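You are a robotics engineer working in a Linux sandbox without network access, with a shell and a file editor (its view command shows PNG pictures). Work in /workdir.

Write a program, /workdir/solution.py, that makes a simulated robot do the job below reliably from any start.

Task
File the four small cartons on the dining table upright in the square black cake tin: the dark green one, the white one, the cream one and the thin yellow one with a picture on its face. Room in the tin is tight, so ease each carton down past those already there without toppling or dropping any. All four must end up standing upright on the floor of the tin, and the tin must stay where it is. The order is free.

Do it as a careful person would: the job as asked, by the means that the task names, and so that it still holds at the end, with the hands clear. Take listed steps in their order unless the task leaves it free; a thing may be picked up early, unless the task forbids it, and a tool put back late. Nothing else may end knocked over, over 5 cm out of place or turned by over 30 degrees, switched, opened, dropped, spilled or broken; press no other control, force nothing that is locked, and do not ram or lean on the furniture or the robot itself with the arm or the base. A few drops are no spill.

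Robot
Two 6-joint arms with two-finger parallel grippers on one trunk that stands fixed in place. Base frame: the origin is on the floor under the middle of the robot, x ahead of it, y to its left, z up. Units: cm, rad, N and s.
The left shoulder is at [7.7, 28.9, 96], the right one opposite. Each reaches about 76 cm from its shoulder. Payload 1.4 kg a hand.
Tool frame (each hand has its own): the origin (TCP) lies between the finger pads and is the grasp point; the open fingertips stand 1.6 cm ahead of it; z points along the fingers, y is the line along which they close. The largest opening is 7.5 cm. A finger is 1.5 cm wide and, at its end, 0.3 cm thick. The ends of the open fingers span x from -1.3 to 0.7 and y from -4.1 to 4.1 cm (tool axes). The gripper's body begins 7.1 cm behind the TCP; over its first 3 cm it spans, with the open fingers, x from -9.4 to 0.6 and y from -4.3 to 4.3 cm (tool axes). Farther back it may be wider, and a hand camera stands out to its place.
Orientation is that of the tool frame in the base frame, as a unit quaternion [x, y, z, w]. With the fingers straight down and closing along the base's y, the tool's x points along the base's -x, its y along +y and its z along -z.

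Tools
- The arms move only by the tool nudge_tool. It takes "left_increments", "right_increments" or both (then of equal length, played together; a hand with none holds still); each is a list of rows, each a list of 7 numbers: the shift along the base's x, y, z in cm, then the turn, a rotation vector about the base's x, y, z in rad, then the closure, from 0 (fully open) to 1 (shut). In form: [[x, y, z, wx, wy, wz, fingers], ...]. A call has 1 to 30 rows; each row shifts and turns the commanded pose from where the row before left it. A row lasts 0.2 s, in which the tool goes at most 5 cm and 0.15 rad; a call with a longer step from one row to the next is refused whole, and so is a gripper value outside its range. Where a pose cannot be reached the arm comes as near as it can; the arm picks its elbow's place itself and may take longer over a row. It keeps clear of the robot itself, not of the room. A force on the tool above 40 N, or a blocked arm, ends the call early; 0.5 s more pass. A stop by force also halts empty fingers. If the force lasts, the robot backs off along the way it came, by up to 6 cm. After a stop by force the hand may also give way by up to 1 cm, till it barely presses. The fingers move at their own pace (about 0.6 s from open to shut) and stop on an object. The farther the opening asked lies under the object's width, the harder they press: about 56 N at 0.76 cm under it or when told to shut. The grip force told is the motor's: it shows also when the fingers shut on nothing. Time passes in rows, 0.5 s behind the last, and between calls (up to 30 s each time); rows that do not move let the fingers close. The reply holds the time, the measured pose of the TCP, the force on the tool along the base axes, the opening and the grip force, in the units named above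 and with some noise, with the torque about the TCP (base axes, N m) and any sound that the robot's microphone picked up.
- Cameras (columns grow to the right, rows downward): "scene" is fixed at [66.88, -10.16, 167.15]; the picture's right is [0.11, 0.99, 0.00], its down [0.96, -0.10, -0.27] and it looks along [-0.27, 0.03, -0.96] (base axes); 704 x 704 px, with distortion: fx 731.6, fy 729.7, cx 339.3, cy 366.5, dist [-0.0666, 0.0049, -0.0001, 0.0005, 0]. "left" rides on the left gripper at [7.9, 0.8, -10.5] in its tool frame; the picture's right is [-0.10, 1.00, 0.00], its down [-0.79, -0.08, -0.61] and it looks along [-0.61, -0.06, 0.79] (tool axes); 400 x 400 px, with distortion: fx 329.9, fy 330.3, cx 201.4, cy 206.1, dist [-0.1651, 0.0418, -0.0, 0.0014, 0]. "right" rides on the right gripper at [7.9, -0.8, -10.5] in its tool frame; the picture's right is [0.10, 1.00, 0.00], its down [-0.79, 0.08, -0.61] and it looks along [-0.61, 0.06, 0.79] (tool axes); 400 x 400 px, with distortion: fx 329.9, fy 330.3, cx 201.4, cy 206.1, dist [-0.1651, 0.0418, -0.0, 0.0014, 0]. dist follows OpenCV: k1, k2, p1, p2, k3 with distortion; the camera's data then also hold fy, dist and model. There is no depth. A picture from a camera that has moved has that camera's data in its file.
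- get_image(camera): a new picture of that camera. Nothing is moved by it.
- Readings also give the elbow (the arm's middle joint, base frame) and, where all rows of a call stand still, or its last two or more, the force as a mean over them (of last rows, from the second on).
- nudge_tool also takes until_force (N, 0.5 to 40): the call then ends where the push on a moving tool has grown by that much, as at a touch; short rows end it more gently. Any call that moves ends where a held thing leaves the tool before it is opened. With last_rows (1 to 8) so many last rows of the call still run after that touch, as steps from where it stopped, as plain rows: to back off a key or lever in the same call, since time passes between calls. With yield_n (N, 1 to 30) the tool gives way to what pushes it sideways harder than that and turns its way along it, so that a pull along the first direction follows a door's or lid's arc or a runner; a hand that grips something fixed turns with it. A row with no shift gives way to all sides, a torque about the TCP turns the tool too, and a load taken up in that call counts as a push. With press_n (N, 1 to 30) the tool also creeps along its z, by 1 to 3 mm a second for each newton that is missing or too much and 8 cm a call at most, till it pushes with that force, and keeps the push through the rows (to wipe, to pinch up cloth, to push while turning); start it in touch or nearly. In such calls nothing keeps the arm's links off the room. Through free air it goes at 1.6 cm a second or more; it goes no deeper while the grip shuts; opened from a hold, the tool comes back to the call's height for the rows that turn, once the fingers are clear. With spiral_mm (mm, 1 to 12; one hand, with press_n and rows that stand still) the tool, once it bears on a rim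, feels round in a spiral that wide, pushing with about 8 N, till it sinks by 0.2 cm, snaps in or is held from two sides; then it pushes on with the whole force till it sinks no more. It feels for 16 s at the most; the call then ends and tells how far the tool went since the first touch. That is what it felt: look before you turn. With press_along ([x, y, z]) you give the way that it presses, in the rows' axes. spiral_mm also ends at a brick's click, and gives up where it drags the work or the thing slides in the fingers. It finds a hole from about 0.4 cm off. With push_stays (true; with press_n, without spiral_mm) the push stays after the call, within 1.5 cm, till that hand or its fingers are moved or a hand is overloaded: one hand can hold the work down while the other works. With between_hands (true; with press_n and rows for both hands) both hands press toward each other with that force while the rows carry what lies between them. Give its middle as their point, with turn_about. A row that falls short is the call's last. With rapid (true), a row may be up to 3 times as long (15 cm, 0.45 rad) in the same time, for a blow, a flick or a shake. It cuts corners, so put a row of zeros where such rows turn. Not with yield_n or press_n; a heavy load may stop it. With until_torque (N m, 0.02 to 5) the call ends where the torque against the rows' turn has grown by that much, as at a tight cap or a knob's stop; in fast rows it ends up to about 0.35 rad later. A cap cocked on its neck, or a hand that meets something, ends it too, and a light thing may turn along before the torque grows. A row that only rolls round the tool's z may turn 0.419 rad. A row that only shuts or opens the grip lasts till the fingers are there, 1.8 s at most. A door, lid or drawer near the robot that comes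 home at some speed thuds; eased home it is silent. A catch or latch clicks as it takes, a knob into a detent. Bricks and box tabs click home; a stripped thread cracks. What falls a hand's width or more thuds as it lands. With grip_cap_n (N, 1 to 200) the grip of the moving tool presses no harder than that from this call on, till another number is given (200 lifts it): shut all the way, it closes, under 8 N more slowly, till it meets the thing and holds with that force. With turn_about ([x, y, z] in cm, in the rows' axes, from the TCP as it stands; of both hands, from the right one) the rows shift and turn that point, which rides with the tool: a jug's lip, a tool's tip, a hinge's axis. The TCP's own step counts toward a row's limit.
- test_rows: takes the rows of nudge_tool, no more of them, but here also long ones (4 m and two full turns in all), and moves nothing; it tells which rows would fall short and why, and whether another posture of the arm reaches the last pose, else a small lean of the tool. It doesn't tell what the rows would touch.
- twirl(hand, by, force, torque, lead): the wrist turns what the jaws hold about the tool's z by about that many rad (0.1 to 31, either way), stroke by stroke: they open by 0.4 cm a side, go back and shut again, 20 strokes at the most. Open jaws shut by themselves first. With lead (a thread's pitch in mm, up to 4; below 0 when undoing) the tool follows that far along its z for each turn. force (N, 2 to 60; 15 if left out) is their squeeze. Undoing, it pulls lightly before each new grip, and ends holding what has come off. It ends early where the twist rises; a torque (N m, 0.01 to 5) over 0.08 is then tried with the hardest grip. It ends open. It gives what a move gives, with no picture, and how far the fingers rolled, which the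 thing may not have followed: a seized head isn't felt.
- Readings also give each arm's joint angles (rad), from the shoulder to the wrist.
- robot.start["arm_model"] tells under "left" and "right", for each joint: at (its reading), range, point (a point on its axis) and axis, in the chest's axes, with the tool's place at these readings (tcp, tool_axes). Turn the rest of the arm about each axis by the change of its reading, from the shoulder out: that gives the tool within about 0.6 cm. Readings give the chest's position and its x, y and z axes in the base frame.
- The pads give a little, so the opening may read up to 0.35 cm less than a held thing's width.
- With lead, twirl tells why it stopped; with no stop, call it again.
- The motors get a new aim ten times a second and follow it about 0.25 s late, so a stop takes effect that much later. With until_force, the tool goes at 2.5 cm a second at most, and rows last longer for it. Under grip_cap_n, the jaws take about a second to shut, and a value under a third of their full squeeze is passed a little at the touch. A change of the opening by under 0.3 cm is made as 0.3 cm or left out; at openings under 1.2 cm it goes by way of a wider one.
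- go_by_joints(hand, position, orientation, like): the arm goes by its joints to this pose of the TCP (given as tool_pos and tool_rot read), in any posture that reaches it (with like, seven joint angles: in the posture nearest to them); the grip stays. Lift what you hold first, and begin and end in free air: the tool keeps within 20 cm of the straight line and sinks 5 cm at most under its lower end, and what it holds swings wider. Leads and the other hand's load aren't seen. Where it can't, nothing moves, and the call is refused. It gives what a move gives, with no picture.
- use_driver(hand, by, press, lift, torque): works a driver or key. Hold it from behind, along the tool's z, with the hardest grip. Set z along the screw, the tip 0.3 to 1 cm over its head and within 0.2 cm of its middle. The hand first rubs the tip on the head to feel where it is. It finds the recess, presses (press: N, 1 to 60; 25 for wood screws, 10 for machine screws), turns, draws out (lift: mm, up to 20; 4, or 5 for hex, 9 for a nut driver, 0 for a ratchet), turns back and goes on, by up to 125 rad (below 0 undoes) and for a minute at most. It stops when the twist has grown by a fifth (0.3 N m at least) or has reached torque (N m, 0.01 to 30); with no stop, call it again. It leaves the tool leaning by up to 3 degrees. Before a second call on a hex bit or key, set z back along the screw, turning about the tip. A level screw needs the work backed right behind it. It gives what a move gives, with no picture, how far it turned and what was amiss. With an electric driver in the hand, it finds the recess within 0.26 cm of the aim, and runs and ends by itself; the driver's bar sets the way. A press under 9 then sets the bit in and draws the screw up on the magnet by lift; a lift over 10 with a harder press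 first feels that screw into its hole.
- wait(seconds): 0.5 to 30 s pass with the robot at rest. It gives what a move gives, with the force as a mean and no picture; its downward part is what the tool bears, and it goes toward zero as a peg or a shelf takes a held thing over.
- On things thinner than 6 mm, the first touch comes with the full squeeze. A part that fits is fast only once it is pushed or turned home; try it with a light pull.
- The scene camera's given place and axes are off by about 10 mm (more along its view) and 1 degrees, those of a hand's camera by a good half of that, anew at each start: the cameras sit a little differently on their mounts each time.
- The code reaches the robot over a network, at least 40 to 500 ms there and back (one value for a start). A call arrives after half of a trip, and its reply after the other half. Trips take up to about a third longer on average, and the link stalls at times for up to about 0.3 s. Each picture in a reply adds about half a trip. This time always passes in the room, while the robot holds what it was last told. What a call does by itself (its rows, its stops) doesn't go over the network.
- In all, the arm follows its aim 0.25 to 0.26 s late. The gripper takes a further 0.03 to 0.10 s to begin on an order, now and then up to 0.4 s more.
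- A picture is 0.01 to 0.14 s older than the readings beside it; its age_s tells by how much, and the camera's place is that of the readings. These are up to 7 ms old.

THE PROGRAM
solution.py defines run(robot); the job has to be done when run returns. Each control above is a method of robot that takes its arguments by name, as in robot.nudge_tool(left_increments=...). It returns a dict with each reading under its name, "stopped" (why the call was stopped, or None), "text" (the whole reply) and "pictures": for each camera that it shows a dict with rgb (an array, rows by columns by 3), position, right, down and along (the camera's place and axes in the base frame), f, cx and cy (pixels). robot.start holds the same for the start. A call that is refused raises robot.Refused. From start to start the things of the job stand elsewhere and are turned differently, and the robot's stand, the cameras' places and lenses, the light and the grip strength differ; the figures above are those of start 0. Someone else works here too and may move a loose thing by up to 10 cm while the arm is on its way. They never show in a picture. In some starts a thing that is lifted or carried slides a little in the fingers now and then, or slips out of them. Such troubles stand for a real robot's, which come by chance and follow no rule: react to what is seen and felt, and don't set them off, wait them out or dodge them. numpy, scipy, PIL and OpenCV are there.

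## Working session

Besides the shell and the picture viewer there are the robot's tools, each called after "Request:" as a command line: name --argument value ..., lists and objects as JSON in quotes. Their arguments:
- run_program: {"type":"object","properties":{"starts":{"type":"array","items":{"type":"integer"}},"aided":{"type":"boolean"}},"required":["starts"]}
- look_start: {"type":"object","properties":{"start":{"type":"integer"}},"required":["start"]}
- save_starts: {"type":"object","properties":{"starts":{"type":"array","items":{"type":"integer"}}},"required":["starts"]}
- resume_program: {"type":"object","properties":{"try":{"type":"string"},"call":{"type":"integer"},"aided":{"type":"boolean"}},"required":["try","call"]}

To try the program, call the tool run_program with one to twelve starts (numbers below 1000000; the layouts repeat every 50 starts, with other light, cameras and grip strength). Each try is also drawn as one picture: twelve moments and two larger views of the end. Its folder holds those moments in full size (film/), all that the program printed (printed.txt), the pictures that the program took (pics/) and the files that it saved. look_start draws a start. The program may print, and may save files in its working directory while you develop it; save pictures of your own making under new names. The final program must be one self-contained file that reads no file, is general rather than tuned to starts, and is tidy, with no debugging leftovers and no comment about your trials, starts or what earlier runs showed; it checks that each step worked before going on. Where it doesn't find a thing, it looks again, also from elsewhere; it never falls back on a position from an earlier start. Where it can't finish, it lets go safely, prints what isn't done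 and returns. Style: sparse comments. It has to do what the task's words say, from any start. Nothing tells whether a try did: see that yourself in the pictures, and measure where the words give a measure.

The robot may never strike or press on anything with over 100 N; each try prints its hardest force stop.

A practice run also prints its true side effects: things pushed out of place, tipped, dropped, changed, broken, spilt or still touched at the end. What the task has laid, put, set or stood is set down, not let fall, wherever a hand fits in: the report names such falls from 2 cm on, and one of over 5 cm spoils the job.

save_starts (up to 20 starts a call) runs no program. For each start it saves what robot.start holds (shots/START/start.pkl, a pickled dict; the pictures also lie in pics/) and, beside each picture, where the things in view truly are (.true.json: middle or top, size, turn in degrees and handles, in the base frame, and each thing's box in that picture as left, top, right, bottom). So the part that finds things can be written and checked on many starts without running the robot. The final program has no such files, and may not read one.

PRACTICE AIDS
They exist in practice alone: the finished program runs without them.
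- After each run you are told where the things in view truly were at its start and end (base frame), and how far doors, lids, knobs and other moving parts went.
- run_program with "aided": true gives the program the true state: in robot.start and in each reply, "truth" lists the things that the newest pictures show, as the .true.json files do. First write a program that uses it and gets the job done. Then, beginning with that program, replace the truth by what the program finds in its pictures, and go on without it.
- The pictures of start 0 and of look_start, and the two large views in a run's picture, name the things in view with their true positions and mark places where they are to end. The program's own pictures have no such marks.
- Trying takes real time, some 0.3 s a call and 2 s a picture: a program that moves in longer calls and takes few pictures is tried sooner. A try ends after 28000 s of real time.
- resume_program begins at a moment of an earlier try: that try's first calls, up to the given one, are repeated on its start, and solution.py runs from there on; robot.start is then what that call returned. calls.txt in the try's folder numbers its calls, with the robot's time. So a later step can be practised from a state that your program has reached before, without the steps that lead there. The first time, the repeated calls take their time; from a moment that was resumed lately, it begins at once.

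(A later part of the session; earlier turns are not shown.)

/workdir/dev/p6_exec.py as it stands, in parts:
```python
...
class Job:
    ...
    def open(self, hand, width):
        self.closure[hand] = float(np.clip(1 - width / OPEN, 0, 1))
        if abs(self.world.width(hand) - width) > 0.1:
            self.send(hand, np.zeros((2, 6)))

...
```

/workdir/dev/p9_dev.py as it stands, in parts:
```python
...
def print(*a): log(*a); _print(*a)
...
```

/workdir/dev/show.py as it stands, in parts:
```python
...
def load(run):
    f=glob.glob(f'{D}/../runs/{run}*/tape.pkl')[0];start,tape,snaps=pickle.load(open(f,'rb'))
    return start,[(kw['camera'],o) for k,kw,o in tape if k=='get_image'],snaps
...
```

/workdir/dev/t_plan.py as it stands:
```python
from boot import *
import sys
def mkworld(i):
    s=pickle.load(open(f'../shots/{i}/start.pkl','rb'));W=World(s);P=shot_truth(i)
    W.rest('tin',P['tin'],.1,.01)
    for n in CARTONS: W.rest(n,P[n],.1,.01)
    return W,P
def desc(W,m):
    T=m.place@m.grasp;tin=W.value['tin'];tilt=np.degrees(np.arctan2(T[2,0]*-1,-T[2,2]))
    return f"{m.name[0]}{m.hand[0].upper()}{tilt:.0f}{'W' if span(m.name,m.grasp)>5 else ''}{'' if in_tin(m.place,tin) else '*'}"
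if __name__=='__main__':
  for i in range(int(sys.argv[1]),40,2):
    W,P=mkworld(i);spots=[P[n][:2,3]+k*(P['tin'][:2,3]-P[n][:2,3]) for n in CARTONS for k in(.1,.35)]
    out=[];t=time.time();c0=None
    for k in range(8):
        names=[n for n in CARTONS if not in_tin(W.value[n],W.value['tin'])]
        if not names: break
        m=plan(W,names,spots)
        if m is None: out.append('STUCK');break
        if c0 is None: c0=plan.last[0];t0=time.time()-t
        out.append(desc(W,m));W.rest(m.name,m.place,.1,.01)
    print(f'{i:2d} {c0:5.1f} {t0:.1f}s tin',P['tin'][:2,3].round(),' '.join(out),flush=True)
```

```bash
cd /workdir/dev; cat p6_exec.py p9_dev.py
```

```text
# ---------------------------------------------------------------- doing the job

GRIP_FORCE = 10
FAST, CARRYING, SLOW = 2.6, 1.6, 0.45  # cm a row


class Setback(Exception):
    """A step didn't work out; the job goes on from a fresh look."""


class Job:
    def __init__(self, robot):
        self.robot, self.world = robot, World(robot.start)
        self.closure = {hand: 0.0 for hand in HANDS}
        self.parked, self.surveyed, self.spots = set(), set(), []
        for hand in HANDS:
            self.world.digest(View(robot.start["pictures"][hand], hand))

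    # Moving

    def send(self, hand, steps, **options):
        rows = [[*map(float, step), self.closure[hand]] for step in steps]
        for first in range(0, len(rows), 30):
            try:
                reply = self.robot.nudge_tool(**{hand + "_increments": rows[first:first + 30]}, **options)
            except self.robot.Refused as refusal:
                raise Setback(f"a move was refused: {refusal}")
            self.world.readings = reply
            self.parked.discard(hand)
            for name, holder in list(self.world.held.items()):
                if holder == hand and self.closure[hand] == 1 and not self.holds(hand, name):
                    self.world.forget(name)
                    raise Setback(f"the {name} carton slipped out")
            if reply["stopped"] or any("out of reach" in key for key in reply):
                log(reply["text"])  # DEV
                raise Setback(f"the {hand} arm stopped short")

    def holds(self, hand, name):
        return abs(self.world.width(hand) + 0.1 - span(name, inverse(self.world.value[name]))) < 0.5

    def follow(self, hand, poses, pace):
        """Leads the tool from where it is through true poses, starting and ending gently."""
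        world = self.world
        aims = np.array([arm_chain(hand, q)[2] for q in [world.joints_read(hand), *world.joints_for(hand, poses)]])
        changes = np.array([difference(b, a) for a, b in zip(aims, aims[1:])])
        rows = np.hypot(np.linalg.norm(changes[:, :3], axis=1), 20 * np.linalg.norm(changes[:, 3:], axis=1)) / pace
        marks = np.r_[0, np.cumsum(rows + 1e-6)]
        count = int(marks[-1]) + 1 + 3 * (marks[-1] > 3)
        speeds = np.minimum(np.minimum(np.arange(count), np.arange(count)[::-1]) + 1, 3)
        times = np.minimum(np.r_[0, np.cumsum(speeds)] / speeds.sum() * marks[-1], marks[-1])
        path = frame(np.column_stack([np.interp(times, marks, axis) for axis in aims[:, :3, 3].T]),
                     Slerp(marks, Rotation.from_matrix(aims[:, :3, :3]))(times).as_matrix())
        self.send(hand, [difference(b, a) for a, b in zip(path, path[1:])])

    def glide(self, hand, goal, pace):
        if self.world.leeway(hand, goal) < -0.02:
            raise Setback(f"a pose is beyond the {hand} arm")
        self.follow(hand, goal[None], pace)

    def settle(self, hand, goal, pace, across=0.15, upward=0.3):
        """Goes to a pose and makes up for what the soft joints leave undone."""
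        for attempt in range(6):
            tool = self.world.tool(hand)
            if 0 < goal[2, 3] - tool[2, 3] < 2 * upward:
                goal = raised(goal, tool[2, 3] - goal[2, 3])
            error = np.abs(difference(goal, tool))
            if (error < (across, across, upward, 0.02, 0.02, 0.02)).all():
                break
            self.glide(hand, goal, pace)
        log(f"   settle {attempt} {difference(self.world.tool(hand), goal) * [1, 1, 1, 57, 57, 57]}")  # DEV

    def rise(self, hand, height, pace):
        self.glide(hand, raised(self.world.tool(hand), height), pace)

    def travel(self, hand, goal, least=0, pace=FAST):
        """Rises as far as needed and crosses to above the goal; returns the pose aimed at."""
        poses = route(self.world, hand, goal, least)
        if poses is None:
            raise Setback(f"the {hand} hand has no clear way")
        log(f"   route {hand} up {poses[0, 2, 3] - self.world.tool(hand)[2, 3]:.1f} to {poses[-1, :3, 3]} (+{poses[-1, 2, 3] - goal[2, 3]:.1f})")  # DEV
        for _ in range(2):
            if poses[0, 2, 3] - self.world.tool(hand)[2, 3] > 0.7:
                self.glide(hand, poses[0], min(pace, CARRYING))
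        self.follow(hand, poses[1:], pace)
        return poses[-1]

    def open(self, hand, width):
        self.closure[hand] = float(np.clip(1 - width / OPEN, 0, 1))
        if abs(self.world.width(hand) - width) > 0.1:
            self.send(hand, np.zeros((2, 6)))

    def park(self, hand):
        if hand not in self.parked:
            self.travel(hand, pointing((30, -44 * HANDS[hand], 102), -0.5 * HANDS[hand], 0.5))
            self.open(hand, OPEN)
            self.parked.add(hand)

    def work_with(self, hand):
        for other in HANDS:
            if other != hand:
                self.park(other)

    # Looking

    def look(self, camera):
        view = View(self.robot.get_image(camera=camera)["pictures"][camera], camera)
        SNAPS.append(pickle.dumps({k: v for k, v in vars(self.world).items() if k != "notes"}))  # DEV
        shown = self.world.digest(view)
        log(f"  look {camera} #{PICS[0]} t={self.world.readings['t']:.0f} " + " ".join(f"{n[0]}{f.quality * 100:.0f}/{f.count}({np.linalg.norm(f.change[:3]):.1f},{57 * np.linalg.norm(f.change[3:]):.0f})" + "!" * (shown.get(n) is False) for n, f in self.world.notes.items()))  # DEV
        audit(self.world)  # DEV
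        return view, shown

    def look_from(self, hand, target, aside):
        pose = viewpoint(self.world, hand, target, aside)
        if pose is None:
            return None
        self.work_with(hand)
        self.travel(hand, pose)
        return self.look(hand)

    def update(self, view, shown):
        for name in shown:
            if shown[name] is False and name not in self.world.held:
                self.world.forget(name)
        self.world.find(view, RESTS[:1], 0.68)
        self.world.find(view, RESTS, 0.58)

    def take_stock(self):
        """Finds everything anew with the arms out of the way, and with the hands' cameras if need be."""
        for hand in HANDS:
            self.park(hand)
        self.update(*self.look("scene"))
        stations = (("left", (40, 10)), ("right", (50, -15)), ("left", (60, 5)), ("right", (65, -25)),
                    ("left", (35, 25)), ("right", (40, 0)))
        for hand, target in stations:
            if self.world.unknown():
                seen = self.look_from(hand, np.array([*target, TABLE + 4]), 0)
                if seen:
                    self.world.find(seen[0], RESTS, 0.62)
                    self.update(*self.look("scene"))
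        if "tin" not in self.world.value:
            raise Setback("the tin can't be found")
        if not self.spots:
            tin = self.world.value["tin"]
            self.spots = [pose[:2, 3] + share * (tin[:2, 3] - pose[:2, 3]) for pose in self.world.things().values()
                          if not in_tin(pose, tin) for share in (0.1, 0.35)]

    def survey(self, hand, name):
        """Looks from two sides, which tells how the arm truly stands to the things."""
        self.world.distrust(hand)
        target = (self.world.value["tin"][:3, 3] + self.world.value[name][:3, 3]) / 2
        for aside in (-0.5 * HANDS[hand], 0.5 * HANDS[hand]):
            seen = self.look_from(hand, target, aside)
            if seen and True not in seen[1].values():
                raise Setback(f"the {hand} camera doesn't see things where they should be")
        self.surveyed.add(hand)

    def watch(self):
        """Makes sure by the fixed camera that the things in its sight are still in their places."""
        gone = [name for name, shown in self.look("scene")[1].items() if shown is False]
        for name in gone:
            self.world.forget(name)
        if gone:
            raise Setback(f"the {gone[0]} one isn't where it was")

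    # Handling

    def pick(self, move):
        name, hand, world = move.name, move.hand, self.world
        planned, width = world.value[name], opening(name, move.grasp)
        snug = width - span(name, move.grasp) < 1
        self.work_with(hand)
        self.travel(hand, planned @ move.grasp, 7.5)
        self.open(hand, width)
        for height in (7.5, 4.5, 0):
            for attempt in range(4):
                goal = raised(world.value[name] @ move.grasp, height)
                self.settle(hand, goal, CARRYING if height > 5 else SLOW, 0.5 if height > 5 else 0.07 if snug else 0.2,
                            0.6 if height > 5 else 0.3)
                if height == 4.5 and not snug:
                    break
                if height > 5:
                    self.watch()
                if self.look(hand)[1][name] is False:
                    raise Setback(f"the {name} carton isn't where it was")
                change = difference(world.value[name], planned)
                if np.linalg.norm(change[:2]) > 1.5 or abs(change[5]) > 0.2:
                    raise Setback(f"the {name} carton has been moved")
                off = (inverse(world.tool(hand)) @ raised(world.value[name] @ move.grasp, height))[:3, 3]
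                log(f"   off {height} {off}")  # DEV
                if height > 5 or abs(off[1]) < (0.1 if snug and height else 0.35) and np.linalg.norm(off) < 0.8:
                    break
        self.closure[hand] = 1.0
        self.send(hand, np.zeros((3, 6)), grip_cap_n=GRIP_FORCE)
        log(f"   shut {world.width(hand)} {world.readings[hand + '_grasp_force']}")  # DEV
        world.grip(name, hand)
        if not self.holds(hand, name):
            world.forget(name)
            raise Setback(f"the {name} carton wasn't gripped")
        self.rise(hand, 2.5, SLOW)
        return move._replace(grasp=inverse(world.value[name]))

    def stance(self, move):
        return move.place @ inverse(self.world.value[move.name])

    def suits(self, move):
        """Whether the carton, as it now sits in the fingers, can still be set down as planned."""
        goal = self.stance(move)
        around = placed(goal, hand_spheres(move.hand, opening(move.name, move.grasp)))
        room = min(gap(around, box) for box in surroundings(self.world))
        outline = placed(move.place, carton_spheres(move.name))
        room = min(room, *(gap(outline, box) for box in surroundings(self.world)))
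        return room > 0.2 and self.world.leeway(move.hand, goal) > 0.02

    def place(self, move):
        name, hand, world = move.name, move.hand, self.world
        tin = world.value["tin"]
        for _ in range(3):
            self.travel(hand, self.stance(move), 3, CARRYING)
            self.watch()
            self.look(hand)
            move, tin = move._replace(place=world.value["tin"] @ inverse(tin) @ move.place), world.value["tin"]
            log(f"   in hand {difference(world.value[name], inverse(move.grasp)) * [1, 1, 1, 57, 57, 57]} w {world.width(hand)}")  # DEV
            if self.suits(move):
                break
            move = plan(world, self.to_do(), self.spots)
            if move is None:
                raise Setback(f"there is no place for the {name} carton")
        height = max(world.tool(hand)[2, 3] - self.stance(move)[2, 3], 3)
        self.settle(hand, raised(self.stance(move), height), SLOW, 0.2, 0.8)
        self.settle(hand, raised(self.stance(move), 1.5), 0.8, 0.25, 0.5)
        self.look(hand)
        log(f"   in hand {difference(world.value[name], inverse(move.grasp)) * [1, 1, 1, 57, 57, 57]} w {world.width(hand)}")  # DEV
        move = move._replace(place=world.value["tin"] @ inverse(tin) @ move.place)
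        self.settle(hand, raised(self.stance(move), 1), SLOW)
        self.touch_down(hand, self.stance(move))
        self.release(hand, name)

    def touch_down(self, hand, goal):
        """Lowers the carton a little past where it should bear; the soft joints take up the rest."""
        self.glide(hand, raised(goal, -0.3), 0.3)
        for _ in range(3):
            height = self.world.tool(hand)[2, 3] - goal[2, 3]
            log(f"   down {height:.2f} F {self.world.readings[hand + '_ft_force']}")  # DEV
            self.send(hand, [(0, 0, -0.2, 0, 0, 0)] * 2)
            if max(height, 0) - self.world.tool(hand)[2, 3] + goal[2, 3] < 0.1 and height < 0.2:
                break

    def release(self, hand, name):
        world = self.world
        pose = world.locate(name)[0]
        log(f"   release at {(inverse(world.value['tin']) @ pose)[:3, 3] - (0, 0, HALF[name][2] + TIN_FLOOR)} lean {np.degrees(pose[2, :2])} F {world.readings[hand + '_ft_force']}")  # DEV
        self.open(hand, opening(name, inverse(world.value[name])))
        world.rest(name, pose, 0.25, 0.04)
        self.rise(hand, 5.5, SLOW)
        shown = self.look(hand)[1]
        if shown[name] is False:
            raise Setback(f"the {name} carton doesn't stand where it was put")

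    def to_do(self):
        things = self.world.things()
        return [name for name in CARTONS if name in self.world.value and
                not (name in things and upright(things[name]) and in_tin(things[name], things["tin"]))]

    def step(self):
        """Makes the next move; returns False when none is left."""
        move = plan(self.world, self.to_do(), self.spots) if self.to_do() else None
        if move is None:
            return False
        log(f"MOVE {move.name} {move.hand} tilt {np.degrees(np.arctan2(-(move.place @ move.grasp)[2, 0], -(move.place @ move.grasp)[2, 2])):.0f} span {span(move.name, move.grasp)} to {(inverse(self.world.value['tin']) @ move.place)[:3, 3]} cost {plan.last[0]:.1f}")  # DEV
        if move.hand not in self.surveyed:
            self.survey(move.hand, move.name)
            return True
        self.place(move if self.world.held else self.pick(move))
        return True

    def recover(self):
        """Frees each empty hand from what it stands among."""
        for hand in HANDS:
            if hand not in self.parked and hand not in self.world.held.values():
                if self.closure[hand] == 1:
                    self.open(hand, min(OPEN, self.world.width(hand) + SPREAD))
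                height = TABLE + 15 - self.world.tool(hand)[2, 3]
                if height > 1:
                    self.rise(hand, min(height, 6), SLOW)


def run(robot):
    job = Job(robot)
    for _ in range(10):
        try:
            if not job.world.held:
                job.recover()
                job.take_stock()
                job.surveyed.clear()
            else:
                job.update(*job.look("scene"))
            moves = 0
            while moves < 16 and job.step():
                moves += 1
            if not moves:
                break
        except Setback as setback:
            print("Setback:", setback)
    left = job.to_do() + job.world.unknown()
    print("Not filed: " + ", ".join(left) if left else "All four cartons stand in the tin.")


import pickle, traceback
np.set_printoptions(precision=2, suppress=True, linewidth=200)
PICS, LINES, TAPE, SNAPS = [0], [], [], []
def log(*a): LINES.append(" ".join(map(str, a)))
_print = print
def print(*a): log(*a); _print(*a)
NAMES = {'box of stock cubes': 'green', 'box of bay leaves': 'white', 'box of dried yeast': 'cream', 'box of cake candles': 'yellow'}
TRUE = {}
def audit(W):
    o = TAPE[-1][2]
    if "truth" not in o: return
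    out = ""
    for t in list(TAPE[0][2].get("truth", [])) * (not TRUE) + list(o["truth"]):
        if t["name"] == "cake tin1": TRUE["tin"] = np.array(t["top"][:2] + [76.]), t["yaw"], 0
        if t["name"] in NAMES:
            n = NAMES[t["name"]]; new = np.array(t["centre"]), t["yaw"], t["tilt"]
            if n in TRUE and n not in W.held and np.linalg.norm(new[0] - TRUE[n][0]) > 0.15 and n not in TRUE.get("was", []): out += f" TRUE-MOVED {n} {new[0] - TRUE[n][0]} tilt {t['tilt']}"
            TRUE[n] = new
    TRUE["was"] = list(W.held)
    if "tin" in W.value and "tin" in TRUE:
        T = W.value["tin"]; dy = (np.degrees(np.arctan2(T[1, 0], T[0, 0])) - TRUE["tin"][1] + 45) % 90 - 45
        for t in o["truth"]:
            n = NAMES.get(t["name"])
            if n in W.value and n in W.notes and W.notes[n].count > 24:
                P = W.locate(n)[0]; e = P[:3, 3] - T[:3, 3] - spin(2, np.radians(dy)) @ (TRUE[n][0] - TRUE["tin"][0])
                ey = (np.degrees(np.arctan2(P[1, 0], P[0, 0])) - dy - t["yaw"] + 180) % 360 - 180
                if n in W.held or np.linalg.norm(e) > 0.4 or abs(ey) > 3 or t["tilt"] > 1: out += f" {n[0]}err {e.round(1)} yaw {ey:.0f} tilt {t['tilt']}"
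    if out: log("     true:" + out)
class Tap:
    def __init__(s, r): s.r, s.start, s.Refused = r, r.start, r.Refused
    def __getattr__(s, k):
        def call(**kw):
            o = getattr(s.r, k)(**kw)
            PICS[0] += k == "get_image"
            TAPE.append((k, kw, o))
            if "sound" in o.get("text", "") or "heard" in o.get("text", ""): log("   SOUND", len(TAPE), [l for l in o["text"].splitlines() if "sound" in l or "heard" in l])
            return o
        return call
_run = run
def run(robot):
    PICS[0] = 0; LINES.clear(); TAPE.clear(); SNAPS.clear(); TRUE.clear()
    try:
        _run(Tap(robot))
    except Exception:
        print(traceback.format_exc())
    open("log.txt", "w").write("\n".join(LINES) + "\n")
    pickle.dump((robot.start, TAPE, SNAPS), open("tape.pkl", "wb"))
```

View /workdir/start0/pics/000_scene.png

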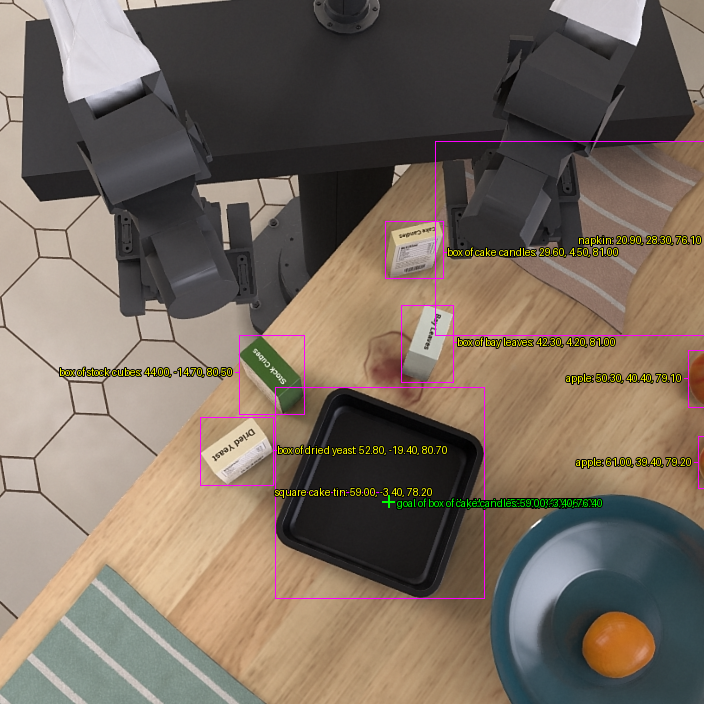

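```bash
cd /workdir; ls; ls runs 2>/dev/null | tail -30; df -h . | tail -1; free -m; cat /tmp/m.py; cat dev/replay.py dev/show.py dev/boot.py | head -170
```

```text
dev
pics
runs
shots
solution.py
start0
view
003_start0
004_start0
004_start11
004_start36
005_start50
006_start50
007_start51
007_start53
007_start58
007_start61
007_start66
007_start73
010_start52
010_start54
010_start55
010_start56
010_start57
010_start59
010_start60
010_start61
010_start62
010_start63
010_start64
010_start65
/dev/vda        252G  2.7G   79G   4% /
               total        used        free      shared  buff/cache   available
Mem:            3984         333        3306          13         567        3651
Swap:              0           0           0
import sys,resource;sys.path.insert(0,'/workdir/dev')
from t_plan import *
rss=lambda:resource.getrusage(0).ru_maxrss//1024
print('base',rss());W,P=mkworld(5);s=pickle.load(open('/workdir/shots/5/start.pkl','rb'));X=World(s);v=View(s['pictures']['scene']);X.find(v,RESTS[:1],.6);print('find',rss())
spots=[P[n][:2,3]+k*(P['tin'][:2,3]-P[n][:2,3]) for n in CARTONS for k in(.1,.35)]
for k in range(5):
    t=time.time();plan(W,list(CARTONS),spots);print('plan',rss(),time.time()-t,[w.spheres.nbytes>>20 for w in plan.last[2].values()],[w.base.shape for w in plan.last[2].values()],[w.among.cache_info().currsize for w in plan.last[2].values()])
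from boot import *
import sys,copy
def tape_of(run):
    f=glob.glob(f'{D}/../runs/{run}*/tape.pkl')[0];return pickle.load(open(f,'rb'))[:2]
def errors(W,o,TRUE):
    out={}
    for t in o.get('truth',[]):
        if t['name']=='cake tin1': TRUE['tin']=np.array(t['top'][:2]+[76.]),t['yaw'],0
        if t['name'] in NAMES: TRUE[NAMES[t['name']]]=np.array(t['centre']),t['yaw'],t['tilt']
    if 'tin' not in W.value or 'tin' not in TRUE: return out
    T=W.value['tin'];dy=(np.degrees(np.arctan2(T[1,0],T[0,0]))-TRUE['tin'][1]+45)%90-45
    for t in o.get('truth',[]):
        n=NAMES.get(t['name'])
        if n in W.value:
            P=W.locate(n)[0];e=P[:3,3]-T[:3,3]-spin(2,np.radians(dy))@(TRUE[n][0]-TRUE['tin'][0])
            out[n]=np.r_[e,(np.degrees(np.arctan2(P[1,0],P[0,0]))-dy-t['yaw']+180)%360-180]
    return out
def replay(run,verbose=False,upto=999,hook=None):
    start,tape=tape_of(run);W=World(start);k=0;TRUE={};closure={'left':0,'right':0};held=[];free=[];missed=[]
    for h in HANDS: W.digest(View(start['pictures'][h],h))
    for call,kw,o in tape:
        if call=='get_image':
            k+=1
            cam=kw['camera'];v=View(o['pictures'][cam],cam)
            if hook: hook(k,W,v)
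            sh=W.digest(v);notes=dict(W.notes)
            if cam=='scene':
                for n in sh:
                    if sh[n] is False and n not in W.held: W.forget(n)
                W.find(v,RESTS[:1],0.68);W.find(v,RESTS,0.58)
            missed+=[f'{k}{n[0]}' for n in sh if sh[n] is False]
            E=errors(W,o,TRUE)
            for n,e in E.items(): (held if n in W.held else free).append(np.r_[e,k])
            if verbose: print(k,cam,' '.join(f"{n[0]}{f.quality*100:.0f}/{f.count}({np.linalg.norm(f.change[:3]):.1f},{57*np.linalg.norm(f.change[3:]):.0f})"+'!'*(sh.get(n) is False) for n,f in notes.items()),'|',' '.join(f"{n[0]}{e.round(1)}" for n,e in E.items() if n in W.held or np.linalg.norm(e[:3])>.35 or abs(e[3])>3))
            if k==upto: break
        elif call=='nudge_tool':
            h='left' if 'left_increments' in kw else 'right';c=kw[h+'_increments'][-1][6]
            if closure[h]==1 and c<1:
                for n in [n for n,x in W.held.items() if x==h]: W.rest(n,W.locate(n)[0],0.25,0.04)
            W.readings=o
            if c==1 and closure[h]<1:
                T=W.tool(h);n=min([n for n in W.things() if n!='tin'],key=lambda n:np.linalg.norm(W.value[n][:3,3]-T[:3,3]));W.grip(n,h)
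            if c==1 and o[h+'_grip_width']<1:
                for n in list(W.held): W.forget(n)
            closure[h]=c
    return W,np.array(held).reshape(-1,5),np.array(free).reshape(-1,5),missed
def summary(r):
    W,H,F,m=replay(r,len(sys.argv)==2)
    s=lambda A: f"xy rms {np.sqrt((A[:,:2]**2).sum(1).mean()):.2f} max {np.hypot(A[:,0],A[:,1]).max():.2f}@{A[np.hypot(A[:,0],A[:,1]).argmax(),4]:.0f} z {np.abs(A[:,2]).max():.2f} yaw {np.abs(A[:,3]).max():.0f}" if len(A) else '-'
    return f"{r} held {s(H)} | free {s(F)} missed {' '.join(m)}"
if __name__=='__main__':
    import multiprocessing as mp
    with mp.Pool(2) as p:
        for s in p.imap(summary,sys.argv[1:]): print(s,flush=True)
from boot import *
import sys,mont
def load(run):
    f=glob.glob(f'{D}/../runs/{run}*/tape.pkl')[0];start,tape,snaps=pickle.load(open(f,'rb'))
    return start,[(kw['camera'],o) for k,kw,o in tape if k=='get_image'],snaps
def world_at(snaps,k):
    W=World.__new__(World);W.reversed=set();vars(W).update(pickle.loads(snaps[k-1]));return W
def overlay(W,v,z=1.5,gamma=0.7,dots=True):
    im=np.clip(v.image@np.linalg.inv(OPPONENT.T),0,255);im=(255*(im/255)**gamma).astype(np.uint8)[:,:,::-1];im=cv2.resize(im,None,fx=z,fy=z,interpolation=cv2.INTER_CUBIC)
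    cam=W.locate(v.key)[0]
    if not dots: return im
    for n in [x for x in('tin',*CARTONS) if x in W.value]+[v.source]*(v.source in HANDS):
        pose=W.locate(n)[0];rows=W.unhidden(v,n,pose)(0.9);rel=inverse(cam)@pose;pts=carry(rel,rows[:,:3]);k=(pts[:,2]>2)&(sample(v.valid,v.project(pts))>.99)
        if v.source in HANDS and n not in HANDS:
            for part in gripper_solids(W.width(v.source)): k&=~blocked(pts,np.zeros(3),solid(carry(inverse(W.value[v.key]),part)))
        rows,pts=rows[k],pts[k]
        if not len(rows): continue
        uv=v.project(pts);t=unit(v.project(pts+0.01*rows[:,3:6]@rel[:3,:3].T)-uv);a=agreement(v,0.9,uv,t[:,::-1]*(1,-1),rows[:,6]>0)
        for p,x in zip(uv,a): cv2.circle(im,tuple(int(round(c)) for c in((p+.5)*z-.5)*16),14,(255,60,0) if x>.4 else(0,0,255),-1,cv2.LINE_AA,4)
    return im
def zoomed(W,v,raw=False,on='tin',z=3,half=125):
    c=v.project(carry(inverse(W.locate(v.key)[0]),W.locate(on)[0][None,:3,3]))[0]
    im=overlay(W,v,z,dots=not raw);x,y=np.maximum(((c-half)*z).astype(int),0);return np.ascontiguousarray(im[y:y+2*half*z,x:x+2*half*z])
if __name__=='__main__':
    import replay
    ims=[];run=sys.argv[1];start,pics,snaps=load(run)
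    for a in sys.argv[2:]:
        if '/' in a: run=a.rstrip('/');start,pics,snaps=load(run);continue
        k=int(a.rstrip('brzn'));cam,o=pics[k-1];v=View(o['pictures'][cam],cam);W=world_at(snaps,k)
        if 'n' in a: W=replay.replay(run,upto=k)[0]
        elif 'b' not in a:
            sh=W.digest(v);print(k,cam,{n:(round(float(f.quality),2),f.count) for n,f in W.notes.items() if f.count},[n for n in sh if sh[n] is False])
            if cam=='scene': W.find(v,RESTS[:1],0.68)
        ims.append(zoomed(W,v,'r' in a) if 'z' in a else overlay(W,v,dots='r' not in a));cv2.putText(ims[-1],a,(5,22),0,.8,(0,255,255),2)
    n=len(ims);mont.mont(ims,D+'/../view/a.png',min(n,2 if n in(2,4) else 3),648 if n in(1,2,4) else 480)
import collections,time,zlib,base64,functools,itertools,numpy as np,cv2,pickle,json,glob,os
from scipy.spatial import ConvexHull
from scipy.spatial.transform import Rotation,Slerp
np.set_printoptions(precision=2,suppress=True,linewidth=200)
D=os.path.dirname(os.path.abspath(__file__))
def log(*a): print(*a)
exec(open(D+'/p1_geom.py').read())
exec(open(D+'/old_geom_tail.py').read())
exec(open(D+'/p1b_arm.py').read())
if os.path.exists(D+'/p2_print.py'): exec(open(D+'/p2_print.py').read())
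for _f in ['p3_vision','p3b_fit','p4_world','p5_plan','p6_exec']:
    if os.path.exists(f'{D}/{_f}.py'): exec(compile(open(f'{D}/{_f}.py').read(),f'{D}/{_f}.py','exec'))
NAMES={'box of stock cubes':'green','box of bay leaves':'white','box of dried yeast':'cream','box of cake candles':'yellow'}
def truth_poses(things):
    P={}
    for t in things:
        if t['name'] in NAMES:
            n=NAMES[t['name']];c=list(t['centre'])
            if t['tilt']==0 and abs(t['foot_top_z'][0]-76)<0.01: c[2]=76+HALF[n][2]
            P[n]=frame(c,spin(2,np.radians(t['yaw'])))
        if t['name']=='cake tin1': P['tin']=frame(t['top'][:2]+[76],spin(2,np.radians(t['yaw'])))
    return P
def shot_truth(i):
    return truth_poses(json.load(open(f'{D}/../shots/{i}/pics/000_scene.true.json'))['things'])
def feats(view,cam,P,blur,tool=None,width=7.5):
    out=[];eye=cam[:3,3]
    sol={n:solid(carry(P[n],corners(-HALF[n]-.1,HALF[n]+.1))) for n in P if n!='tin'}
    if tool is not None:
        for k,c in enumerate([finger_corners(width-0.8,1),finger_corners(width-0.8,-1),finger_corners(width+0.8,1),finger_corners(width+0.8,-1),PALM+[0,0,0.6]]): sol[k]=solid(carry(tool,c))
    for b,n in enumerate(P):
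        e=carry(inverse(P[n]),eye[None])[0]
        E=tin_edges(e,view.f,blur) if n=='tin' else carton_edges(n,e,view.f,blur)
        X=carry(P[n],E[:,:3]);T=E[:,3:6]@P[n][:3,:3].T
        k=np.ones(len(X),bool)
        for m,s in sol.items():
            if m!=n: k&=~blocked(X,eye,s)
        if n!='tin' and 'tin' in P: k&=~behind_tin(carry(inverse(P['tin']),X),carry(inverse(P['tin']),eye[None])[0])
        out.append(np.column_stack([X,T,E[:,6],np.full(len(X),b)])[k])
    F=np.vstack(out);C=carry(inverse(cam),F[:,:3]);uv=view.project(C)
    k=(C[:,2]>2)&(sample(view.valid,uv)>0.99) if len(F) else np.zeros(0,bool)
    return F[k]
def lin(view,cam,F,pivot):
    X=F[:,:3];C=carry(inverse(cam),X);uv=view.project(C)
    Jp=view.f/C[:,2,None,None]*np.concatenate([np.broadcast_to(np.eye(2),(len(C),2,2)),-(C[:,:2]/C[:,2:])[...,None]],2)@cam[:3,:3].T
    t=unit((Jp@F[:,3:6,None])[...,0]);n=np.column_stack([t[:,1],-t[:,0]])
    J=-np.concatenate([Jp,np.cross((X-pivot)[:,None],Jp)],2)
    return uv,n,J
def apply(T,th,pivot):
    r=turn(th[3:]);return frame(r@(T[:3,3]-pivot)+pivot+th[:3],r@T[:3,:3])
def fitcam(view,P,sig,tool=None,width=7.5,N=12000,seed=0,th0=None):
    rng=np.random.default_rng(seed);cam0=view.nominal;pivot=cam0[:3,3] if tool is None else tool[:3,3]
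    def at(th,blur):
        cam=apply(cam0,th,pivot);F=feats(view,cam,P,blur,None if tool is None else apply(tool,th,pivot),width)
        return (F,)+lin(view,cam,F,pivot+th[:3])
    if th0 is None:
        F,uv,n,J=at(np.zeros(6),4.5)
        if len(F)<10: return None
        sg=F[:,6]>0;Js=(J*sig).reshape(-1,6);H=Js.T@Js/len(F)
        def sc(Z): return agreement(view,4.5,uv+(Z@Js.T).reshape(len(Z),-1,2),n,sg).sum(1)-0.5*(Z*Z).sum(1)
        Z=rng.normal(size=(N,6));S=sc(Z)
        for step in(8,5,3):
            k=np.argsort(-S)[:150];L=np.linalg.cholesky(np.linalg.inv(H/step**2*3+np.eye(6)*3))
            Z2=Z[k,None]+rng.normal(size=(150,16,6))@L.T;Z2[:,0]=Z[k];S2=sc(Z2.reshape(-1,6)).reshape(150,16)
            Z=Z2[np.arange(150),S2.argmax(1)];S=S2.max(1)
        c=[]
        for k in np.argsort(-S):
            if all((Z[k]-z)@H@(Z[k]-z)>25 for z in c): c.append(Z[k])
            if len(c)==4: break
        c=[z*sig for z in c]
    else: c=[th0]
    best=None
    for th in c:
        for blur,reach in [(2.5,3.5),(2.5,2.5),(1.5,2),(1.5,1.5),(0.8,1.2),(0.8,0.9),(0.8,0.8)][0 if th0 is None else 3:]:
            F,uv,n,J=at(th,blur)
            if len(F)<5: break
            d,w=edge_offsets(view,blur,uv,n,F[:,6]>0,reach);A=np.einsum('ni,nij->nj',n,J);s=np.zeros(6)
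            for it in range(4):
                W=w/(1+((d-A@s)/(reach*(1.0,0.7,0.5,0.5)[it]))**2)/(2*reach)**2
                Hh=A.T@(W[:,None]*A)+np.diag(sig**-2.)
                s=np.linalg.solve(Hh,A.T@(W*d)-th/sig**2)
            th=th+s
```

```bash
cd /workdir/dev; mkdir -p old/v3; cp p*.py old/v3/; export OMP_NUM_THREADS=1 OPENBLAS_NUM_THREADS=1
cat > /tmp/z.py <<'E'
import sys;sys.path.insert(0,'/workdir/dev')
from boot import *
import replay
# how far a downward call falls short, and the force readings, in normal runs
rows=[]
for f in sorted(glob.glob('/workdir/runs/0[01][07]*/tape.pkl')):
    start,tape=pickle.load(open(f,'rb'))[:2];prev=start
    for call,kw,o in tape:
        if call=='nudge_tool':
            h='left' if 'left_increments' in kw else 'right';R=np.array(kw[h+'_increments']);d=R[:,:3].sum(0)
            got=np.array(o[h+'_tool_pos'])-prev[h+'_tool_pos']
            if d[2]<-0.9 and np.hypot(d[0],d[1])<1.5: rows.append([d[2],got[2]-d[2],np.hypot(*(got-d)[:2]),o[h+'_ft_force'][2],R[-1,6]==1,o[h+'_tool_pos'][2]])
            prev=o
rows=np.array(rows);print(len(rows))
for held in(0,1):
    A=rows[rows[:,4]==held];print(held,len(A));print(np.percentile(A[:,:4],[0,1,10,50,90,99,100],axis=0).T)
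E
python3 /tmp/z.py; sed -n 1,60p /workdir/runs/010_start60/log.txt | cut -c1-190
```

```text
240
0 135
[[-4.74 -4.73 -4.56 -3.13 -1.58 -0.92 -0.9 ]
 [-0.51 -0.43 -0.13  0.19  0.72  1.15  1.17]
 [ 0.01  0.01  0.05  0.13  0.32  0.52  0.63]
 [-1.   -0.57  1.1   1.9   2.8   3.4   3.8 ]]
1 105
[[-14.63 -14.29 -11.55  -1.52  -1.08  -0.92  -0.9 ]
 [ -0.61  -0.51  -0.21   0.39   1.12   2.08   2.1 ]
 [  0.01   0.02   0.06   0.13   0.27   0.44   0.5 ]
 [ -1.8   -0.49   0.3    1.3    2.16   3.49   3.6 ]]
   route left up 0.0 to [ 30.    44.   103.54] (+1.5)
   route right up 0.0 to [ 30.   -44.   103.34] (+1.3)
  look scene #1 t=9 
   found tin 1.19 at [56.7  6.5 76.9] up [-0.  0.  1.]
   found green 0.96 at [ 45.1 -14.3  80.5] up [ 0. -0.  1.]
   found white 0.94 at [41.3 -6.2 81.1] up [ 0. -0.  1.]
   found yellow 0.89 at [30.7  0.4 81.1] up [-0. -0.  1.]
   found cream 0.80 at [ 62.6 -21.7  80.9] up [0. 0. 1.]
MOVE yellow left tilt 40 span 2.0 to [ 4.33 -4.5   5.4 ] cost 3.3
   route left up 0.0 to [35.92  5.17 93.27] (+0.0)
  look left #2 t=24 f76/126(0.0,0) a75/693(2.2,6) w80/174(0.1,0) t68/332(0.2,0) g76/48(0.0,0) y88/129(0.0,0)
   route left up 0.0 to [39.35 10.29 93.28] (+0.0)
  look left #3 t=28 f84/126(0.0,0) a75/876(0.3,0) y80/299(0.1,0) w83/149(0.1,0) t63/266(0.0,0) c76/58(0.0,0) g81/103(0.1,0)
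MOVE yellow left tilt 40 span 2.0 to [ 4.33 -4.5   5.4 ] cost 3.4
   route left up 0.0 to [30.96  0.89 91.3 ] (+7.5)
   settle 0 [ 0.07 -0.01  0.    0.5   0.45 -0.63]
  look scene #4 t=36 t90/519(0.0,0) c71/163(0.0,0) g92/142(0.0,0) w86/130(0.0,0) y68/59(0.0,0)
  look left #5 t=36 f77/133(0.0,0) a74/543(0.2,1) w73/176(0.1,0) y88/125(0.1,0) g77/95(0.1,0) t67/131(0.1,0)
   off 7.5 [-0.19 -0.1  -0.33]
   settle 2 [-0.07  0.1   0.   -0.08  0.25 -0.01]
   settle 1 [ 0.05  0.02  0.11  0.02 -0.14  0.19]
  look left #6 t=46 f76/133(0.0,0) a72/326(0.3,0) y74/161(0.1,0) w72/88(0.1,0) t81/56(0.0,0)
   off 0 [-0.08 -0.09  0.32]
   shut 1.91 13.8
   route left up 3.5 to [61.37 10.95 91.97] (+7.7)
  look scene #7 t=60 c73/163(0.0,0) g95/142(0.0,0) w85/130(0.0,0) t90/220(0.0,0)
  look left #8 t=60 y77/162(0.2,0) a91/133(0.3,0) t90/134(0.1,0)
     true: yerr [ 0.2 -0.1  0.2] yaw 1 tilt 1
   in hand [-0.1  -0.02  0.09 -0.03  0.1  -0.1 ] w 1.91
   settle 1 [ 0.08 -0.    0.   -0.12 -0.3   0.27]
   settle 2 [-0.03  0.07  0.    0.17  0.06  0.1 ]
  look left #9 t=69 y83/160(0.1,0) a73/224(0.2,0) t73/223(0.1,0)
     true: yerr [ 0.2 -0.1  0.1] yaw 0 tilt 0
   in hand [-0.06 -0.01  0.14 -0.06  0.47 -0.14] w 1.91
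   settle 1 [0.01 0.13 0.   0.   0.19 0.05]
   down 0.17 F [5.4, -2.2, 0.6]
   down 0.05 F [1.9, -0.6, 3.9]
   down -0.06 F [4.0, -1.5, 4.4]
   release at [ 4.35 -5.17 -0.04] lean [-1.71  0.37] F [-0.1, 0.1, 4.4]
  look left #10 t=86 f73/133(0.0,0) a71/378(0.2,1) y74/165(0.2,0) t74/215(0.1,0)
MOVE green right tilt 60 span 3.5 to [3.83 4.   4.9 ] cost 2.7
   route left up 6.0 to [ 30.    44.   102.86] (+0.9)
   route right up 0.0 to [40.96 -4.01 94.3 ] (+0.0)
  look right #11 t=104 f84/120(0.0,0) a84/845(0.7,3) g85/213(0.1,0) w93/179(0.1,0) c80/128(0.1,1) t81/293(0.1,0)
   route right up 0.0 to [ 44.42 -11.1   94.3 ] (+0.0)
  look right #12 t=109 f80/120(0.0,0) a85/811(0.2,0) w89/293(0.1,0) g95/150(0.0,0) y80/149(0.0,0) t77/216(0.0,0)
MOVE white left tilt 50 span 3.5 to [-3.83 -4.5   5.4 ] cost 2.7
   route right up 0.0 to [ 30.  -44.  103.4] (+1.4)
   route left up 0.0 to [41.5  -5.78 92.57] (+8.8)
   settle 1 [ 0.09 -0.11  0.27 -0.2  -0.26  0.2 ]
  look scene #13 t=128 t85/517(0.0,0) c72/163(0.0,0) y91/109(0.1,0) g91/97(0.0,0) w83/79(0.0,0)
  look left #14 t=128 f85/134(0.0,0) a85/612(0.3,1) y88/123(0.1,0) w86/135(0.3,1) g86/137(0.0,0) t89/180(0.0,0) c73/26(0.0,0)
   off 7.5 [-0.04  0.21  0.11]
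   settle 1 [-0.01 -0.08  0.22 -0.14 -0.35  0.24]
   settle 1 [ 0.11 -0.19  0.13 -0.08 -0.42 -0.02]
  look left #15 t=168 f71/134(0.0,0) a87/371(0.2,0) g81/135(0.1,0) w95/160(0.1,0) y87/29(0.1,0) t93/32(0.0,0)
   off 0 [0.07 0.32 0.06]
   shut 3.45 8.1
   route left up 7.8 to [60.84  2.57 91.91] (+8.1)
  look scene #16 t=183 c74/163(0.0,0) g94/118(0.0,0) t83/265(0.0,0)
```

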